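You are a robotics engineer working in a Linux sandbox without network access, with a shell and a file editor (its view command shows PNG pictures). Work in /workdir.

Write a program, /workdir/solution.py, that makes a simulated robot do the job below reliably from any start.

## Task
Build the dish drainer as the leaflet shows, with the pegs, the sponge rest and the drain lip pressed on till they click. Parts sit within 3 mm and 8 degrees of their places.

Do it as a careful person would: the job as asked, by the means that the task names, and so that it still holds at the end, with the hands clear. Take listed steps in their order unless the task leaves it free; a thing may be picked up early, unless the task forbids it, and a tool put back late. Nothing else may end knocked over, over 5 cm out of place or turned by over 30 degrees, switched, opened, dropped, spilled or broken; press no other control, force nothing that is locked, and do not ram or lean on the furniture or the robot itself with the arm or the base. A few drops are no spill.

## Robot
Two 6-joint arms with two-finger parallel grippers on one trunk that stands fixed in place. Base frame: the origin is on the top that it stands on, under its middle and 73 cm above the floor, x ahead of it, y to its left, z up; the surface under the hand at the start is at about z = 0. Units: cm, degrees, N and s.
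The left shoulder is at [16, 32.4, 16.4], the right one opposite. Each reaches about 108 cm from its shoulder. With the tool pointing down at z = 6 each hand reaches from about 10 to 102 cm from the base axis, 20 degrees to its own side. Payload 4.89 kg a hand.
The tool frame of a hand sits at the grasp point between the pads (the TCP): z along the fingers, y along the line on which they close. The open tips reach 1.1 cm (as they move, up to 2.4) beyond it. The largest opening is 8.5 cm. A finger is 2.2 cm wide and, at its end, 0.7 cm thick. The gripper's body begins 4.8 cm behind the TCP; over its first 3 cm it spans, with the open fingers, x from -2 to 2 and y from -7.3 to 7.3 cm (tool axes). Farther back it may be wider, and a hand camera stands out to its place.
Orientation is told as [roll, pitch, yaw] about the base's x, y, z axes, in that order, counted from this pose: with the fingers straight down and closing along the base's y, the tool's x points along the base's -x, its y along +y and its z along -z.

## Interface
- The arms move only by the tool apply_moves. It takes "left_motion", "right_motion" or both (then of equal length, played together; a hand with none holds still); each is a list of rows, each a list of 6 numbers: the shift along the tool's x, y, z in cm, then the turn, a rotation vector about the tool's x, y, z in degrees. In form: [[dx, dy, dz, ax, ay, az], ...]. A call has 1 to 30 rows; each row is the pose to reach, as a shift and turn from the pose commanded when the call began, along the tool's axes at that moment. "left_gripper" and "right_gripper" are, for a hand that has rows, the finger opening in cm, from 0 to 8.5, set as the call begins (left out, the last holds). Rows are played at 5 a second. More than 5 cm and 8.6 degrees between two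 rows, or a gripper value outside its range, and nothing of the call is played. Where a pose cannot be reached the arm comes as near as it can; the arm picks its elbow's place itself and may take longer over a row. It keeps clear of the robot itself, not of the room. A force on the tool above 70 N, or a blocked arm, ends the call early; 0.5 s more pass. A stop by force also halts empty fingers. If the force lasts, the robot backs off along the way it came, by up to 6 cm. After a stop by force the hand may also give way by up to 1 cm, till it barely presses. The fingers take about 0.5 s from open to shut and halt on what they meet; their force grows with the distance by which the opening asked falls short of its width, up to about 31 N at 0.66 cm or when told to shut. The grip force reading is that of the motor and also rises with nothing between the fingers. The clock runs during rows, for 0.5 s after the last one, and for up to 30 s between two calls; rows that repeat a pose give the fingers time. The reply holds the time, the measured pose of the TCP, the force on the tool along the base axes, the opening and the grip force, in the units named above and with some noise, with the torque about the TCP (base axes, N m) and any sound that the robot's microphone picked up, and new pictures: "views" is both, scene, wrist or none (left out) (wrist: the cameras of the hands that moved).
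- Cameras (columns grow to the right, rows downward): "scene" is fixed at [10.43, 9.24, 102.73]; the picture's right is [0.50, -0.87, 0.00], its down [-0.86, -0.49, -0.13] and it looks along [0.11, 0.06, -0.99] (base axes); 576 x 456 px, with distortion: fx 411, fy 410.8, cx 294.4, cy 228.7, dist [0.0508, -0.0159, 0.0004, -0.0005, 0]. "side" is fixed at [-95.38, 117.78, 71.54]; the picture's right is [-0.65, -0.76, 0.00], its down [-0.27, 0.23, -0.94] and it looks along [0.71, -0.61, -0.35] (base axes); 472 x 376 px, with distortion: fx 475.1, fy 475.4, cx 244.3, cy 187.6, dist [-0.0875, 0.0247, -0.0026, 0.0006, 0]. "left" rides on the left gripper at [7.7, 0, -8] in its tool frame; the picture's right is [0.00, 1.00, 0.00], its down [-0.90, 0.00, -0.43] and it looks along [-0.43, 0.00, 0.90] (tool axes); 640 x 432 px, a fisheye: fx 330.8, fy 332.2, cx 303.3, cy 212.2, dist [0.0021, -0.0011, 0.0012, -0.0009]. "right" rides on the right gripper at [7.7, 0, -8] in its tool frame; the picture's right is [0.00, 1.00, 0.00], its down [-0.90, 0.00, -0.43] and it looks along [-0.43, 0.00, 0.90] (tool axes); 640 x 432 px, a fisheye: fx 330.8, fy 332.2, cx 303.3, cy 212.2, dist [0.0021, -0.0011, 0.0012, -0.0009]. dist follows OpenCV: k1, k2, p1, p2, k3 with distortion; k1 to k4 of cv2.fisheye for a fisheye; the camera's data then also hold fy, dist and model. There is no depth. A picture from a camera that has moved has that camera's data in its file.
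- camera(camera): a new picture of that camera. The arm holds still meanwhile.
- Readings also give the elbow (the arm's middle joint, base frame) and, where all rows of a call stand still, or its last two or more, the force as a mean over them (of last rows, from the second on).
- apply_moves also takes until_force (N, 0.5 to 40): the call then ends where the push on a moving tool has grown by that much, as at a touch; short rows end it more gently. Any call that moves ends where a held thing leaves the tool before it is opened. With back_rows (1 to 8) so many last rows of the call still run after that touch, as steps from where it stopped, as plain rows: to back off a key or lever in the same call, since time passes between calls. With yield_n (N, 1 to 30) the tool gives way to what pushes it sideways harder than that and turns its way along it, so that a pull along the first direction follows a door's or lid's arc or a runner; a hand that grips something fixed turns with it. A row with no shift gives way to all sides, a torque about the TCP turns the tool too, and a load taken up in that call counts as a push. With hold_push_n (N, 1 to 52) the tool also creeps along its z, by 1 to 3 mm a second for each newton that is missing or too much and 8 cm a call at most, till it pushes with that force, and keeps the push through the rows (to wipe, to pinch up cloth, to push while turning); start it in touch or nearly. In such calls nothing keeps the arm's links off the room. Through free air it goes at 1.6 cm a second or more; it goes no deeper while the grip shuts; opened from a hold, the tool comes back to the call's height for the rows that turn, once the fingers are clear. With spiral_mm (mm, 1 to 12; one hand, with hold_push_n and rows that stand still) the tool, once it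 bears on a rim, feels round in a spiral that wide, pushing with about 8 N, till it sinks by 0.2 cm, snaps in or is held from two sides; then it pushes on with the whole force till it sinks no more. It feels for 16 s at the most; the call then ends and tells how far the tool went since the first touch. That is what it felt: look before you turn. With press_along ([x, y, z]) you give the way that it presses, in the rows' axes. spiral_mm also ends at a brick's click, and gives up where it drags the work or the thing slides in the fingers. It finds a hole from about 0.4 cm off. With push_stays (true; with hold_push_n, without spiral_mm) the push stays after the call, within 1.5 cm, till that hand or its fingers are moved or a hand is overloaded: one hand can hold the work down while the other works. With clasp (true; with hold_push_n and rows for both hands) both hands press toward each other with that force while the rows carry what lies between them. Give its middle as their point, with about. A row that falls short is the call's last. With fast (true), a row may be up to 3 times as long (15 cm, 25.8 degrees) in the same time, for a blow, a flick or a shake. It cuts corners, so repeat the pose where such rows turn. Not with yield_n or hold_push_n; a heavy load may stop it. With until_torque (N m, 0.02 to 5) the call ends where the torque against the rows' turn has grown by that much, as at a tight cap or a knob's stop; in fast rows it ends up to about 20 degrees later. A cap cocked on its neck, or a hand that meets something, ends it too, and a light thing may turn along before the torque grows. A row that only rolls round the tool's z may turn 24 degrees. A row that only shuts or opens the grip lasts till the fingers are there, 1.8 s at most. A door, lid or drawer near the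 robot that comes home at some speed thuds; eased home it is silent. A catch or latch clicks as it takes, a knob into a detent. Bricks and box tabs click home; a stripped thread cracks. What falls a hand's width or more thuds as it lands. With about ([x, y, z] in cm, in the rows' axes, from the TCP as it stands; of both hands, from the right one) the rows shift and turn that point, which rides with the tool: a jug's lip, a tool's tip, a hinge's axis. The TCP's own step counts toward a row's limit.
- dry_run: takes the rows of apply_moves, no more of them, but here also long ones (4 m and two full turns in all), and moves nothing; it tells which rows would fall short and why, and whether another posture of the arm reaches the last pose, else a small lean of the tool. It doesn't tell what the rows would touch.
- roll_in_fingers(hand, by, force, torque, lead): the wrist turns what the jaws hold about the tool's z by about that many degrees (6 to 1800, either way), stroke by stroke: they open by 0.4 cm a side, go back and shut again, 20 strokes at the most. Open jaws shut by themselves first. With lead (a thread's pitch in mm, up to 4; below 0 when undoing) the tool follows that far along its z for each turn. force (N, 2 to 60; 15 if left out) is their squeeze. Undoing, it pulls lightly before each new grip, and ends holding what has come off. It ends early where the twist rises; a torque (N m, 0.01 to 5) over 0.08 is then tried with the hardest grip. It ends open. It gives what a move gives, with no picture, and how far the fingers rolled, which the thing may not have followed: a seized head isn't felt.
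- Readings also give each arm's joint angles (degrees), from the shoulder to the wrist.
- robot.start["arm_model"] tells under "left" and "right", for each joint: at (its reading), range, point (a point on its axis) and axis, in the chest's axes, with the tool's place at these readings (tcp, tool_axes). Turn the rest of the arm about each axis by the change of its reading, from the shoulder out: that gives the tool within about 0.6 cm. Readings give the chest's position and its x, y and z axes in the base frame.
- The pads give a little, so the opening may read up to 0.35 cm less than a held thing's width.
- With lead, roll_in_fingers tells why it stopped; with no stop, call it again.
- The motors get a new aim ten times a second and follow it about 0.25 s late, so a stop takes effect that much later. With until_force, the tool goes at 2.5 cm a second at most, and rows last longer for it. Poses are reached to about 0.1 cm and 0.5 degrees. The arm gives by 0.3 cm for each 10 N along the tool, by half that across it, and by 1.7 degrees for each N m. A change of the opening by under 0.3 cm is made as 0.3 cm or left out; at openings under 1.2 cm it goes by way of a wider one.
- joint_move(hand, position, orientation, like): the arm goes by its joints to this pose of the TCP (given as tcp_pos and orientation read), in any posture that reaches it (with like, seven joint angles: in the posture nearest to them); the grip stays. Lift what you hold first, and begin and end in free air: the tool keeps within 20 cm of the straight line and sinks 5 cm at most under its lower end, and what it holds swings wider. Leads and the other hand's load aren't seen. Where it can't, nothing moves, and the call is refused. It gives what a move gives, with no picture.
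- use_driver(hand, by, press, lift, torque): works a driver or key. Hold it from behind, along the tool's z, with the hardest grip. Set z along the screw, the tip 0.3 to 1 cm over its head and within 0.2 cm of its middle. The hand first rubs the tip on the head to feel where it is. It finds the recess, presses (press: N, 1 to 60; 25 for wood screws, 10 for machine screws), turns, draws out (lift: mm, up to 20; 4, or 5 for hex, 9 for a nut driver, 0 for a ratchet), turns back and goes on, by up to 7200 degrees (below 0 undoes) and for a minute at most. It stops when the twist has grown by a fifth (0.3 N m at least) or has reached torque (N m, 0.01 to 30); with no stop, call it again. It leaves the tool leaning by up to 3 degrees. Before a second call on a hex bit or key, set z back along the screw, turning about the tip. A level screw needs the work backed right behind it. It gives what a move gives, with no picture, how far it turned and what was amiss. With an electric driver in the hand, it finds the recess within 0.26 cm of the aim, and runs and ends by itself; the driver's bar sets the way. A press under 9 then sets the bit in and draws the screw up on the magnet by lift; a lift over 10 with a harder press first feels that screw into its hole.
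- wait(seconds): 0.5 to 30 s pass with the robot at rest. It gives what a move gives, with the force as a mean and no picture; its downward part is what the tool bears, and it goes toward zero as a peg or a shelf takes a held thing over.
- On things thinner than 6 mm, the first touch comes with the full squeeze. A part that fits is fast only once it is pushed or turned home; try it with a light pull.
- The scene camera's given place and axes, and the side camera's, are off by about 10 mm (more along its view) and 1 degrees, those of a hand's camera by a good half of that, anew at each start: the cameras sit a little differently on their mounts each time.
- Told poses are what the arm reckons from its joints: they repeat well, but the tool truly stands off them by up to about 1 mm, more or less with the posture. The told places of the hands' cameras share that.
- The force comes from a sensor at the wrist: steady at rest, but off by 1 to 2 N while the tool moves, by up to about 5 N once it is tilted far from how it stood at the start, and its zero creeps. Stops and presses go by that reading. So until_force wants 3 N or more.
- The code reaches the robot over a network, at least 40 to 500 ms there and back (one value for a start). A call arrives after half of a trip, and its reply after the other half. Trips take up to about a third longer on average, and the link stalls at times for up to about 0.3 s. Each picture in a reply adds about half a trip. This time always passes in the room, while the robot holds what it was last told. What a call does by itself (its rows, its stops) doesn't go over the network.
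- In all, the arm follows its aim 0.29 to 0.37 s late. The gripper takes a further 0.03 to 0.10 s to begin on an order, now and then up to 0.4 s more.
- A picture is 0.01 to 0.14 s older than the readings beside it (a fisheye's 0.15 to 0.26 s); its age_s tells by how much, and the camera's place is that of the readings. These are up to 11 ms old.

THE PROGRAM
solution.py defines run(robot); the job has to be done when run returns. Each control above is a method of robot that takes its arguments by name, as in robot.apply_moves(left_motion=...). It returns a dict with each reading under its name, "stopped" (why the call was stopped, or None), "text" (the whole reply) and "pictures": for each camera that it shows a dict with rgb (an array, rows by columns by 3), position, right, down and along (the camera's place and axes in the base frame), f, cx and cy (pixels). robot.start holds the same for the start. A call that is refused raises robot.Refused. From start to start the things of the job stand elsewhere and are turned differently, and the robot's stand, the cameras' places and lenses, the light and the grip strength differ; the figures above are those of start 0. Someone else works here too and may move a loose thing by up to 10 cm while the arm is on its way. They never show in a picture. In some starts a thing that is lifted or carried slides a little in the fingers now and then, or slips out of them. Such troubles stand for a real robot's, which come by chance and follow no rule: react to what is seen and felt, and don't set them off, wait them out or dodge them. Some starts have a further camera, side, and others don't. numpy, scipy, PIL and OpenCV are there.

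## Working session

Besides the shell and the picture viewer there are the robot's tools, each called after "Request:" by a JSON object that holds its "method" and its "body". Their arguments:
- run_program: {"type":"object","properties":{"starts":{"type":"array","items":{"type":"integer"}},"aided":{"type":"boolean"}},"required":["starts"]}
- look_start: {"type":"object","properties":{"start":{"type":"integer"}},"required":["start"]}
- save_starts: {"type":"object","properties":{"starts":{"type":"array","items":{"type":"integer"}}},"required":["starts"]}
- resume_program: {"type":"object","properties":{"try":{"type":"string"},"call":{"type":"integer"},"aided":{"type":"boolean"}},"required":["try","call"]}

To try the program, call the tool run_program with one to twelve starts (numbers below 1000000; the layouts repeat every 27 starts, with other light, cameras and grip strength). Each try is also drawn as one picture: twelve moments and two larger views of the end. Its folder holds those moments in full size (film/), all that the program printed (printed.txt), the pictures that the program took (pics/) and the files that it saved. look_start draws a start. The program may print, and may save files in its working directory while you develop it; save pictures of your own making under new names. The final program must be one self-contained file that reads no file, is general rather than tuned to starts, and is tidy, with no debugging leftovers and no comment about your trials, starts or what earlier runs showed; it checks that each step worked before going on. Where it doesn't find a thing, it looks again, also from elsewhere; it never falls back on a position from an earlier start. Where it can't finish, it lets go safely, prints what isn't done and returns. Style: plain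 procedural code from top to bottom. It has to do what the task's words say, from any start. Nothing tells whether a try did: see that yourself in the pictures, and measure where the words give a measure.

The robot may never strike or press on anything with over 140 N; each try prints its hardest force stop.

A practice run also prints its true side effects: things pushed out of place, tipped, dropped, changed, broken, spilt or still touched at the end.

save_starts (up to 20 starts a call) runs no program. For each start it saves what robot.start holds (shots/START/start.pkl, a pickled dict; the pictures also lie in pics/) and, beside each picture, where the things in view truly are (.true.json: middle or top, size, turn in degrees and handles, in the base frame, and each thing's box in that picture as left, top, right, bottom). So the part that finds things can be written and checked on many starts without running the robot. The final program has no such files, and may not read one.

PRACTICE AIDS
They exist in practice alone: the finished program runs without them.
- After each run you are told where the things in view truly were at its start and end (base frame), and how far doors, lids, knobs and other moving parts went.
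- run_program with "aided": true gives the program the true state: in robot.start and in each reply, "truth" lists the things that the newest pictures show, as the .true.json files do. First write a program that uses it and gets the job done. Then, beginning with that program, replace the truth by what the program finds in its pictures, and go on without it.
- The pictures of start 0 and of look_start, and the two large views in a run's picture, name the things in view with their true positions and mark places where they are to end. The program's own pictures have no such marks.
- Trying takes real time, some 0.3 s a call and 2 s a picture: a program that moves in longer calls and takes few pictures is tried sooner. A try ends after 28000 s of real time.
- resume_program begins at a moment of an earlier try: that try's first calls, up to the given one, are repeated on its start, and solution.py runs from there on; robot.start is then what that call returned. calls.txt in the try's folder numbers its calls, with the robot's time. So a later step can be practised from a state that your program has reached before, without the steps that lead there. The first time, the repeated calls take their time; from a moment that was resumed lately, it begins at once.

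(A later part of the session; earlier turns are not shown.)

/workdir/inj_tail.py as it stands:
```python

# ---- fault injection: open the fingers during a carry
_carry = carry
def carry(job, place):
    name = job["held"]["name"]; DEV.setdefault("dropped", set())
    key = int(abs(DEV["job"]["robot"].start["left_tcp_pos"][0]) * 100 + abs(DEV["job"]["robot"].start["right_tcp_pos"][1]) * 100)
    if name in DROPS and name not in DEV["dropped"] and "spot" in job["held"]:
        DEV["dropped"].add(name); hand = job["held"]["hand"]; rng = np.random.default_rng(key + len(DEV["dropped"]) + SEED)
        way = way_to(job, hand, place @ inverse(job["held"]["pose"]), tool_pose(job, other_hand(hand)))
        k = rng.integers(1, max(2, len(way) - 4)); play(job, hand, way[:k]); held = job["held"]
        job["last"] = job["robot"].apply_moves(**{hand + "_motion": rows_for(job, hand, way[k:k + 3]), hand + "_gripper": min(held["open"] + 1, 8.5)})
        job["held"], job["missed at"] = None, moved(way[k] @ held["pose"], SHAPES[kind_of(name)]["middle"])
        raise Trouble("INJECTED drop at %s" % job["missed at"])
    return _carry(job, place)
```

View /workdir/v/a.png

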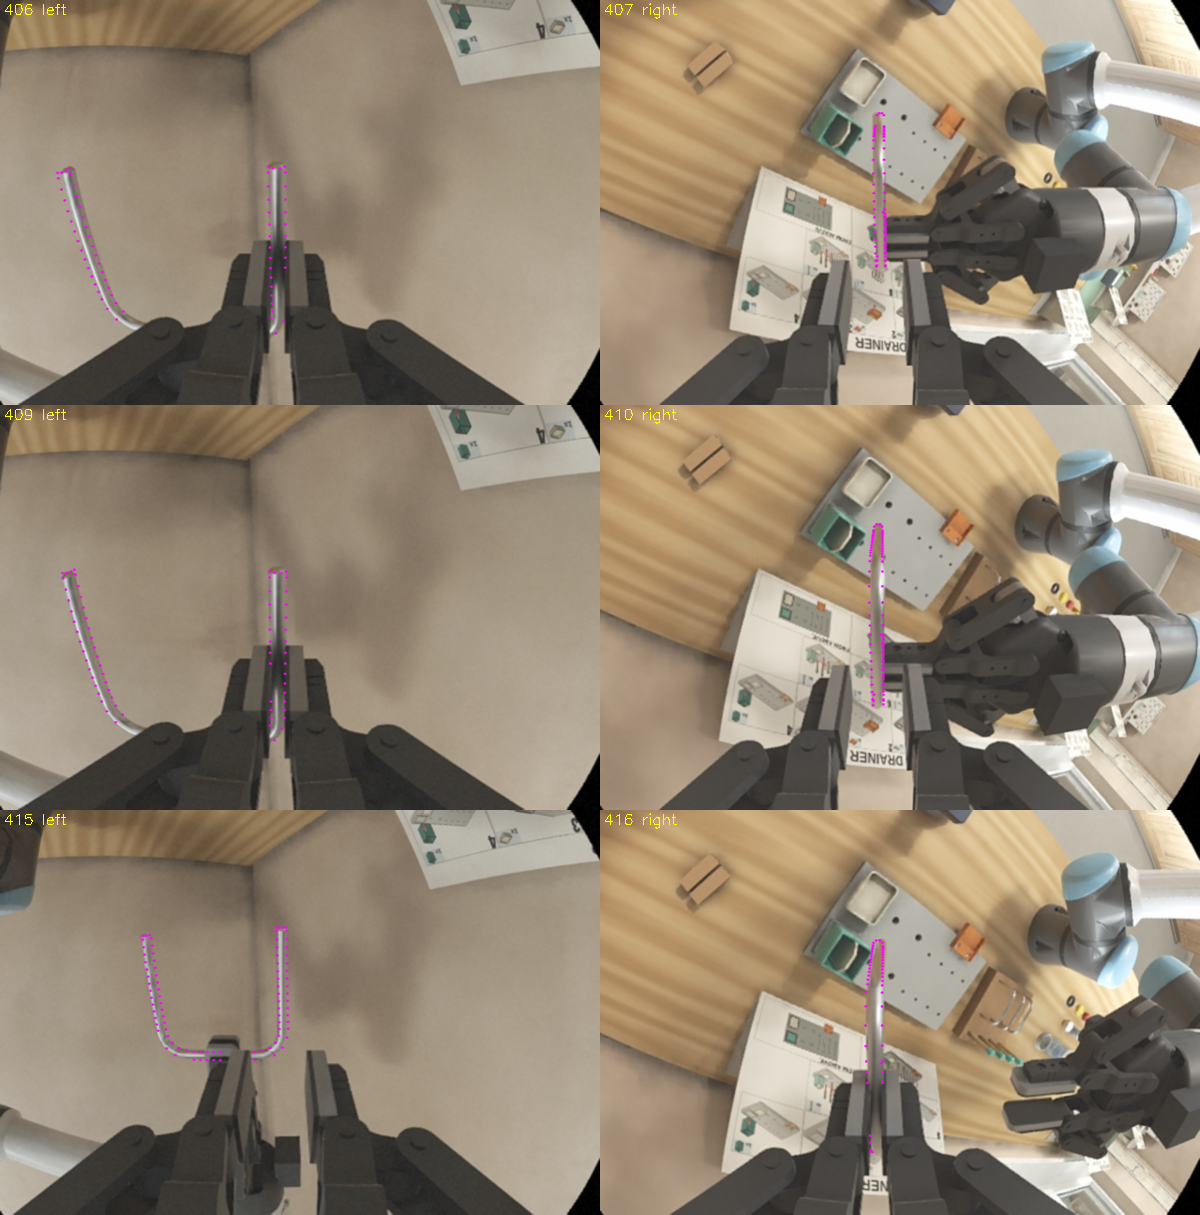

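```bash
cd /workdir && wc -l src/*.py && cat mk.py
```

```text
  194 src/a_geom.py
  101 src/b_shapes.py
  169 src/c_fit.py
  154 src/d_arm.py
  257 src/e_robot.py
  147 src/f_find.py
  160 src/g_job.py
  144 src/g_lost.py
  469 src/h_steps.py
 1795 total
"""mk.py            -> dev build;  mk.py RUN PART -> dev build resuming at that part;  mk.py final -> clean build"""
import os,sys,glob,pickle,base64
src=''.join(open(f).read() for f in sorted(glob.glob('/workdir/src/*.py')))
if sys.argv[1:]!=['final']:
    tail=open('/workdir/tail.py').read()
    if len(sys.argv)>2:
        D=pickle.load(open(glob.glob(f'/workdir/runs/{sys.argv[1]}*/log.pkl')[0],'rb'))
        c,n,st=[s for s in D['states'] if s[1]==sys.argv[2]][int(sys.argv[3]) if len(sys.argv)>3 else 0]
        tail=tail.replace('STATE = None',f'STATE = {base64.b64encode(pickle.dumps(st))!r}; DEV["calls"] = {c}'); print('resume at call',c)
    src+=tail
    if os.environ.get('DROPS'): src+=f"\nDROPS = {os.environ['DROPS'].split(',')!r}; SEED = {os.environ.get('SEED',0)}\n"+open('/workdir/inj_tail.py').read()
    if os.environ.get('EXTRA'): src+=open('/workdir/'+os.environ['EXTRA']).read()
compile(src,'solution.py','exec'); open('/workdir/solution.py','w').write(src)
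```

```bash
cd /workdir && cat src/h_steps.py
```

```text
# ---------------------------------------------------------------- taking and putting

# How far a part may have shifted in the fingers, along and about the tool's axes. Hoop and divider show only their edge.
IN_HAND = {"hoop": (0.003, 0.05, 0.003, 0.7, 0.02, 0.3), "divider": (0.003, 0.05, 0.003, 0.7, 0.02, 0.3),
           "peg": (0.05, 0.05, 0.3, 0.7, 1, 0.1)}
IN_HAND.update(dict.fromkeys(("lip", "rest", "holder"), (0.1, 0.05, 0.2, 1, 3, 0.5)))
# Where a finger can press on the parts that click home.
PRESS_POINTS = {"lip": (0, 1.73, 0.85), "rest": (0, 0, 1.2), "peg": (0, 0, 11.8)}
# Where to feel for a seat: along the pads, where the camera tells least; then across and along them.
PROBES = (0, 0, 0.3, -0.3, 0.6, -0.6, 0.9, -0.9)
PECKS = sorted(((0.12 * i, 0.14 * j + 0.07 * (i % 2)) for i in range(-3, 4) for j in range(-5, 6)),
               key=lambda spot: np.hypot(2 * spot[0], spot[1]))[:48]


def grasp(job, name, plan, place, origin):
    """Shut the fingers on the part at that place; it centres itself between the pads."""
    hand = plan["hand"]
    set_fingers(job, hand, 0)
    if abs(gap_of(job, hand) - plan["width"]) > 0.25:
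        set_fingers(job, hand, plan["open"])
        raise Trouble(f"the grip on the {name} failed")
    offset = as_row(inverse(tool_pose(job, hand)) @ place @ plan["pose"]) * (1, 0, 1, 0, 1, 0)
    job["held"] = dict(plan, name=name, origin=origin, grip=plan["pose"], pose=frame(offset[:3], offset[3:]) @ inverse(plan["pose"]))
    job["things"][name] = {"on": None, "pose": None}


def pick(job, name, plan):
    """Take the part and lift it clear."""
    hand, carrier = plan["hand"], carrier_of(job, name)
    travel(job, hand, backed(place_of(job, name) @ plan["pose"], HOVER), plan["open"])
    if not locate(job, carrier, look(job, hand)):
        raise Trouble(f"the {carrier} is not where it was")
    grip = place_of(job, name) @ plan["pose"]
    follow(job, hand, straight(tool_pose(job, hand), backed(grip, HOVER - 1)))
    lowered(job, hand, grip, 6, 0.4)
    if distance_between(tool_pose(job, hand), grip) > 0.4 or not locate(job, carrier, look(job, hand), 0.3):
        raise Trouble(f"the {name} is not between the fingers")
    grasp(job, name, plan, place_of(job, name), job["things"][name])
    glide(job, hand, raised(tool_pose(job, hand), LIFT))


def carry(job, place):
    travel(job, job["held"]["hand"], place @ inverse(job["held"]["pose"]))


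def release(job, on, pose):
    held, job["held"] = job["held"], None
    job["things"][held["name"]] = {"on": on, "pose": pose}
    set_fingers(job, held["hand"], held["open"])


def set_down(job, place):
    """Put the held part on the table."""
    hand = job["held"]["hand"]
    carry(job, raised(place, 2.4))
    lowered(job, hand, raised(place, -0.8) @ inverse(job["held"]["pose"]))
    release(job, None, place)
    rise(job, hand, HOVER)


def measure_held(job, view):
    """Correct the part's pose in the fingers by the picture."""
    held, tool, kind = job["held"], view["tool"], kind_of(job["held"]["name"])
    bare = dict(view, hidden=view["hidden"][:2])
    held["pose"] = inverse(tool) @ refine([bare], SHAPES[kind], tool @ held["pose"], IN_HAND[kind], (6, 4, 2.5, 2), tool)


def study_held(job):
    """Fit the part's pose in the fingers anew, to the pictures of both hands."""
    views = [dict(view, hidden=view["hidden"][:2]) for view in [look(job, hand) for hand in HANDS]]
    held = job["held"]
    held["pose"] = inverse(tool_pose(job, held["hand"])) @ settle(views, SHAPES[kind_of(held["name"])], held_place(job), 0.3, 3)


def align(job, on, seat, height):
    """Look at the held part and the thing that takes it, and bring the part level over its seat."""
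    hand = job["held"]["hand"]
    view = look(job, hand)
    measure_held(job, view)
    if not locate(job, on, view):
        raise Trouble(f"the {on} is not where it was")
    glide(job, hand, raised(place_of(job, on) @ seat, height) @ inverse(job["held"]["pose"]), 1.0)


def feel_in(job, on, seat, depth, force):
    """Let the held part down into its seat, feeling round in a spiral where it bears on a rim; tells whether it went in."""
    hand = job["held"]["hand"]

    def to_go():
        return (place_of(job, on) @ seat - held_place(job))[:3, 3]

    def entered():
        return "snap" in job["heard"] or -to_go()[2] < max(depth - 2, 0.5 * depth)

    for probe in PROBES:
        align(job, on, seat, depth + 1)
        aim = frame(to_go() + probe * unit(np.cross(tool_pose(job, hand)[:3, 1], Z))) @ tool_pose(job, hand)
        follow(job, hand, [raised(aim, depth + 0.9)] * 2)
        lowered(job, hand, raised(aim, -0.5))
        if not entered():
            press(job, hand, force, 3, spiral_mm=3)
        if entered():
            return True
        rise(job, hand, depth + 1.5 + to_go()[2])
    return False


def peck_in(job, on, seat, depth, force):
    """The same for a tall part that sticks where it bears and would turn in the fingers: light touches at spot after spot."""
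    held, hand = job["held"], job["held"]["hand"]
    across = tool_pose(job, hand)[:3, 1]
    along, inside = np.cross(across, Z), max(0.45 * depth, depth - 0.8)

    def height():
        return (held_place(job) - place_of(job, on) @ seat)[2, 3]

    def touch(x, y, clear):
        aim = frame((x * across + y * along) * (1, 1, 0)) @ place_of(job, on) @ seat @ inverse(held["pose"])
        lifted = raised(tool_pose(job, hand), depth + clear - height())
        follow(job, hand, straight(tool_pose(job, hand), lifted, 0.6) + [lifted] + [raised(aim, depth + clear)] * 2)
        lowered(job, hand, raised(aim, -0.6), 3.5, 0.12)
        return height()

    for first in range(0, len(PECKS), 12):
        align(job, on, seat, depth + 1)
        if not first and touch(0, 0, 1) < 0.25 * depth:
            return True
        flat = touch(0, 0.8, 1)
        held["pose"] = inverse(tool_pose(job, hand)) @ raised(held_place(job), depth - flat)
        for x, y in PECKS[first:first + 12]:
            if inside < touch(x, y, 0.4) < depth - 0.2:
                press(job, hand, force, 4)
            if height() < inside:
                return True
        rise(job, hand, 1.5)
    return False


def insert(job, on, seat, depth, force):
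    """Carry the held part to its seat on that thing, feel it in, press it home and let go."""
    name, hand = job["held"]["name"], job["held"]["hand"]
    carry(job, raised(place_of(job, on) @ seat, depth + 1.5))
    job["heard"] = ""
    if not (peck_in if kind_of(name) in ("hoop", "holder") else feel_in)(job, on, seat, depth, force):
        raise Trouble(f"the {name} does not go in")
    if "snap" not in job["heard"] and not locate(job, on, look(job, hand), 0.3):
        rise(job, hand, depth)
        raise Trouble(f"the {on} has moved")
    press(job, hand, force)
    if "snap" in job["heard"]:
        job["clicked"].add(name)
    release(job, on, seat)


def put_back(job):
    """Return the held part to where it was taken from."""
    held = job["held"]
    on, pose = held["origin"]["on"], held["origin"]["pose"]
    if on:
        insert(job, on, pose, BULK[on][0][1, 2] - pose[2, 3], 8)
        rise(job, held["hand"], HOVER)
    else:
        set_down(job, pose)


def hand_over(job, targets, choices):
    """Pass the held part to the other hand, in a grip that can take it to one of the targets."""
    held, name = job["held"], job["held"]["name"]
    giver, taker = held["hand"], other_hand(held["hand"])
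    for plan in islice(meetings(job, targets, choices), 20):
        way = way_to(job, giver, plan["meeting"] @ inverse(held["pose"]), tool_pose(job, taker))
        if way and in_reach(job, giver, [way]):
            follow(job, giver, way)
            grip = plan["meeting"] @ plan["pose"]
            way = way_to(job, taker, grip @ frame(-Z * HOVER), tool_pose(job, giver), plan["open"])
            if way and in_reach(job, taker, [way, [grip]]):
                break
    else:
        raise Trouble(f"the {name} cannot be passed to the {taker} hand")
    follow(job, taker, way, plan["open"])
    for back in (3, 0):
        study_held(job)
        glide(job, taker, held_place(job) @ plan["pose"] @ frame(-Z * back), 0.6)
    grasp(job, name, plan, held_place(job), HOMES.get(name, {"on": None, "pose": plan["target"]}))
    set_fingers(job, giver, held["open"])
    glide(job, giver, tool_pose(job, giver) @ frame(-Z * 8))
    study_held(job)
    if not step_aside(job, giver, plan["parked"]):
        park(job, giver)


# ---------------------------------------------------------------- one part

def inspect_holder(job):
    """Look into the holder to learn which of its walls bear the ribs."""
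    mouth = moved(place_of(job, "holder"), Z * 7)
    out = mouth - FEET[nearer_hand(job, mouth)]
    facing = (yaw_of(place_of(job, "holder")) - np.degrees(np.arctan2(out[1], out[0]))) % 90 - 90
    scores = []
    for view in look_around(job, mouth, 17, (facing, facing + 90)):
        if locate(job, "holder", view):
            scores.append([ribbing(view, place_of(job, "holder") @ level(0, 0, 0, turn)) for turn in (0, 90)])
    if not scores or np.max(scores) < 0.012:
        raise Trouble("the holder's ribs cannot be seen")
    job["things"]["holder"]["pose"] = place_of(job, "holder") @ level(0, 0, 0, 90 * np.sum(scores, 0).argmax())


def take_standing(job, name, spot):
    """Take a part in a grip that can bring it to its seat; tells whether there was one."""
    if name == "holder":
        inspect_holder(job)
    plan = choose(job, name, plans(job, name, place_of(job, name), seat_poses(job, name, spot), standing_grips(name)))
    if plan:
        pick(job, name, plan)
    return bool(plan)


def shift(job, name, spot):
    """Set a part that stands awkwardly down on a better place; tells whether there was a way."""
    source, choices = place_of(job, name), grips(GRIPS[name] + SHIFTING_GRIPS[name], 40)
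    plan = choose(job, name, plans(job, name, source, good_places(job, name, spot, source[:3, 3]), choices))
    if plan:
        pick(job, name, plan)
        set_down(job, plan["target"])
    return bool(plan)


def take_lying(job, name, spot):
    """Pick a part up as it lies and pass it to the other hand, upright; a part that can stand is then set down."""
    source, stands = place_of(job, name), name in SHIFTING_GRIPS
    targets = good_places(job, name, spot, np.array([35, 0, 0])) if stands else seat_poses(job, name, spot)
    choices = grips(GRIPS[name] + SHIFTING_GRIPS[name], 20) if stands else standing_grips(name)
    givers = [other_hand(hand) for hand in job["hands"]
              if any(next(plans(job, name, target, [target], choices, [hand]), None) for target in targets)]
    plan = len(job["hands"]) == 2 and givers and choose(job, name, plans(job, name, source, [raised(source, 10)], lying_grips(job, name), givers))
    if not plan:
        raise Trouble(f"there is no way to take the {name}")
    pick(job, name, plan)
    hand_over(job, targets, choices)
    if stands:
        set_down(job, job["held"]["target"])


def fetch(job, name, spot):
    """Get the part into a hand, ready for its seat."""
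    for _ in range(3):
        standing = tilt_of(place_of(job, name)) < 35
        if standing and take_standing(job, name, spot):
            break
        if not (standing and name in SHIFTING_GRIPS and shift(job, name, spot)):
            take_lying(job, name, spot)
        if job["held"]:
            break
    else:
        raise Trouble(f"there is no way to take the {name}")
    job["held"]["spot"] = spot


def straighten(job, name, hand, grip):
    """A hoop has play in its holes and may lean once it is let go; closing the fingers on it sets it upright."""
    for _ in range(3):
        if tilt_of(sitting(job, name, look(job, hand))[1]) < 1.7:
            return
        glide(job, hand, place_of(job, name) @ grip["pose"])
        set_fingers(job, hand, 0)
        set_fingers(job, hand, grip["open"])


def push_home(job, name, hand, grip):
    """Press on a part that has not clicked with the tips of the shut fingers; tells whether it is down."""
    seat = place_of(job, name)
    tool = frame(moved(seat, PRESS_POINTS[kind_of(name)]) - (seat @ grip["pose"])[:3, 3]) @ seat @ grip["pose"] @ frame(-Z * fingertip(0))
    job["heard"] = ""
    set_fingers(job, hand, 0)
    glide(job, hand, raised(tool, 2.5))
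    lowered(job, hand, raised(tool, -0.5))
    press(job, hand, 28)
    down = "snap" in job["heard"] or tool_pose(job, hand)[2, 3] < tool[2, 3] + 0.15 + 0.02 * abs(grip["lean"])
    rise(job, hand, HOVER)
    return down


def return_to(job, name):
    """Bring an open hand over a part that is in its seat already; gives the grip that it would take."""
    seat = place_of(job, name)
    plan = choose(job, name, plans(job, name, seat, [seat], standing_grips(name)))
    if not plan:
        raise Trouble(f"there is no way to the {name}")
    travel(job, plan["hand"], raised(seat @ plan["pose"], HOVER), plan["open"])
    if not locate(job, "base", look(job, plan["hand"])):
        raise Trouble("the base is not where it was")
    return plan


def assemble(job, name, spot):
    """Take one part to its seat on the base, from wherever it is now, and see that it sits."""
    kind = kind_of(name)
    if job["things"][name]["on"] == "base":
        grip = return_to(job, name)
    else:
        if not job["held"]:
            fetch(job, name, spot)
        grip = dict(job["held"], pose=job["held"]["grip"])
        insert(job, "base", level(*spot, yaw_of(inverse(place_of(job, "base")) @ grip["target"])), *FITS[kind][:2])
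    hand = grip["hand"]
    if kind == "hoop":
        straighten(job, name, hand, grip)
    rise(job, hand, HOVER)
    if kind in PRESS_POINTS and name not in job["clicked"] and push_home(job, name, hand, grip):
        job["clicked"].add(name)
    check_seat(job, name, [look(job, hand)])
    if kind in PRESS_POINTS and name not in job["clicked"]:
        raise Trouble(f"the {name} does not click home")


def check_seat(job, name, views):
    """Make sure that the part is in its seat, looking again from elsewhere if these views leave a doubt; gives its pose there."""
    middle = moved(place_of(job, name), SHAPES[kind_of(name)]["middle"])
    pose = seen_in_place(job, name, views)
    if pose is None:
        pose = seen_in_place(job, name, look_around(job, middle, 24, (-60, 0, 60)))
    if pose is None:
        job["things"][name], job["missed at"] = {"on": None, "pose": None}, middle
        job["clicked"].discard(name)
        raise Trouble(f"the {name} is not in its seat")
    return pose


# ---------------------------------------------------------------- after a mishap

def draw_back(job):
    """Take the hand that moved last away from what it may be touching."""
    hand = job["busy"]
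    tool = tool_pose(job, hand)
    end = backed(tool, HOVER) if tool[2, 3] < 22 else tool @ frame(-Z * HOVER)
    if clearance(hand, [end], gap_of(job, hand), obstacles(job), stance(other_hand(hand), 0, 20, 56))[0] > -0.5:
        play(job, hand, straight(tool, end, 1.5) + [end])


def aim_anew(job):
    """Find a way for the held part to its seat on a base that has moved; tells whether there is one."""
    held, hand = job["held"], job["held"]["hand"]
    name = held["name"]
    grip = grip_of(inverse(held["pose"]), held["lean"], held["width"])
    for plan in islice(plans(job, name, held_place(job), seat_poses(job, name, held["spot"]), [grip], [hand]), 4):
        if step_aside(job, other_hand(hand), plan["parked"]):
            end = plan["target"] @ plan["pose"]
            way = way_to(job, hand, raised(end, FITS[kind_of(name)][0] + 1.5), plan["parked"])
            if way and in_reach(job, hand, [way, [end]]):
                held["target"] = plan["target"]
                return True
    return False


def recover(job, name, spot):
    """Get back to a state from which the step can be tried anew."""
    draw_back(job)
    thing, base = job["things"][name], place_of(job, "base")
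    if job["held"] or thing["on"] == "base":
        if not find_again(job, "base", base[:3, 3]):
            raise Trouble("the base is nowhere to be seen")
        if job["held"] and not ("spot" in job["held"] and distance_between(base, place_of(job, "base")) > 0.7 and aim_anew(job)):
            put_back(job)
    elif thing["pose"] is None:
        find_fallen(job, name, spot, job["missed at"])
    else:
        carrier, place = carrier_of(job, name), place_of(job, name)
        if not (carrier in SIGNS and tilt_of(place) < 3 and place[2, 3] < 1 and find_again(job, carrier, place_of(job, carrier)[:3, 3])):
            find_fallen(job, name, spot, place[:3, 3])


# ---------------------------------------------------------------- the job

def begin(robot):
    job = {"robot": robot, "last": robot.start, "busy": "right", "heard": "", "held": None, "missed at": None, "margin": 2.0,
           "hands": HANDS, "mounts": {}, "tried": [], "clicked": set(), "done": {},
           "things": {name: {"on": None, "pose": None} for name in ("base", "leaflet") + LOOSE}}
    job["things"].update({name: dict(home) for name, home in HOMES.items()})
    for hand in HANDS:
        picture, camera = robot.start["pictures"][hand], np.eye(4)
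        camera[:3] = np.array([picture[key] for key in ("right", "down", "along", "position")], float).T
        job["mounts"][hand] = inverse(tool_pose(job, hand)) @ frame(camera[:3, 3], as_row(camera)[3:])
    return job


def take_stock(job):
    """Find what stands tall and the base, learn how the cameras sit, and then find the parts."""
    views = first_looks(job)
    recognise(job, ("pack", "stand"), views, {})
    if "base" in survey(job, ("base", "leaflet"), list(views)):
        raise Trouble("the base is nowhere to be seen")
    job["hands"] = [hand for hand in HANDS[::-1] if calibrate_camera(job, hand)
                    or not survey(job, ["base"], []) and calibrate_camera(job, hand)]
    if not job["hands"]:
        raise Trouble("the base cannot be made out")
    missing = survey(job, LOOSE, views)
    if missing:
        raise Trouble(f"the {missing[0]} is nowhere to be seen")
    job["margin"] = 0.5


def fill_seat(job, names, spot):
    """Get one of these like parts into that seat, with several tries."""
    failures, name, trouble = dict.fromkeys(names, 0), names[0], None
    for _ in range(8):
        try:
            if trouble:
                recover(job, name, spot)
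            if not job["held"] and job["things"][name]["on"] != "base":
                name = min(names, key=lambda each: (failures[each] // 3, each != name))
            assemble(job, name, spot)
            job["done"][name] = spot
            return
        except Trouble as error:
            trouble = error
            failures[name] += 1
    raise trouble


def build(job):
    """The leaflet's steps in their order; of like seats the one farthest from the arms' feet comes first."""
    for kind in FITS:
        for spot in sorted(SEATS[kind], key=lambda spot: -np.linalg.norm(moved(place_of(job, "base"), spot) - list(FEET.values()), axis=1).min()):
            if spot not in job["done"].values():
                fill_seat(job, [name for name in job["things"] if kind_of(name) == kind and name not in job["done"]], spot)


def review(job):
    """Look the finished drainer over, and see to any part that has left its seat or leans."""
    views = look_around(job, moved(place_of(job, "base"), 4 * Z), 32, (-70, 0, 70), job["busy"])
    for name, spot in list(job["done"].items()):
        try:
            if tilt_of(check_seat(job, name, views)) < 2.5 or kind_of(name) != "hoop":
                continue
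        except Trouble:
            del job["done"][name]
            find_fallen(job, name, spot, job["missed at"])
        fill_seat(job, [name], spot)


def let_go(job):
    """Get rid of a part that is still held, and take both hands clear."""
    with suppress(Trouble, job["robot"].Refused):
        if job["held"]:
            put_back(job)
    with suppress(Trouble, job["robot"].Refused):
        if job["held"]:
            hand = job["held"]["hand"]
            lowered(job, hand, raised(tool_pose(job, hand), -tool_pose(job, hand)[2, 3]))
            release(job, None, held_place(job))
            rise(job, hand, HOVER)
    for hand in (job["busy"], other_hand(job["busy"])):
        with suppress(Trouble, job["robot"].Refused):
            park(job, hand)


def run(robot):
    job = begin(robot)
    try:
        take_stock(job)
        build(job)
        review(job)
        print("The dish drainer is built.")
    except (Trouble, robot.Refused) as error:
        left = [name for kind in FITS for name in job["things"] if kind_of(name) == kind and name not in job["done"]]
        print(f"Stopped, as {error}. Not fitted: {', '.join(left) or 'nothing'}.")
    let_go(job)
```

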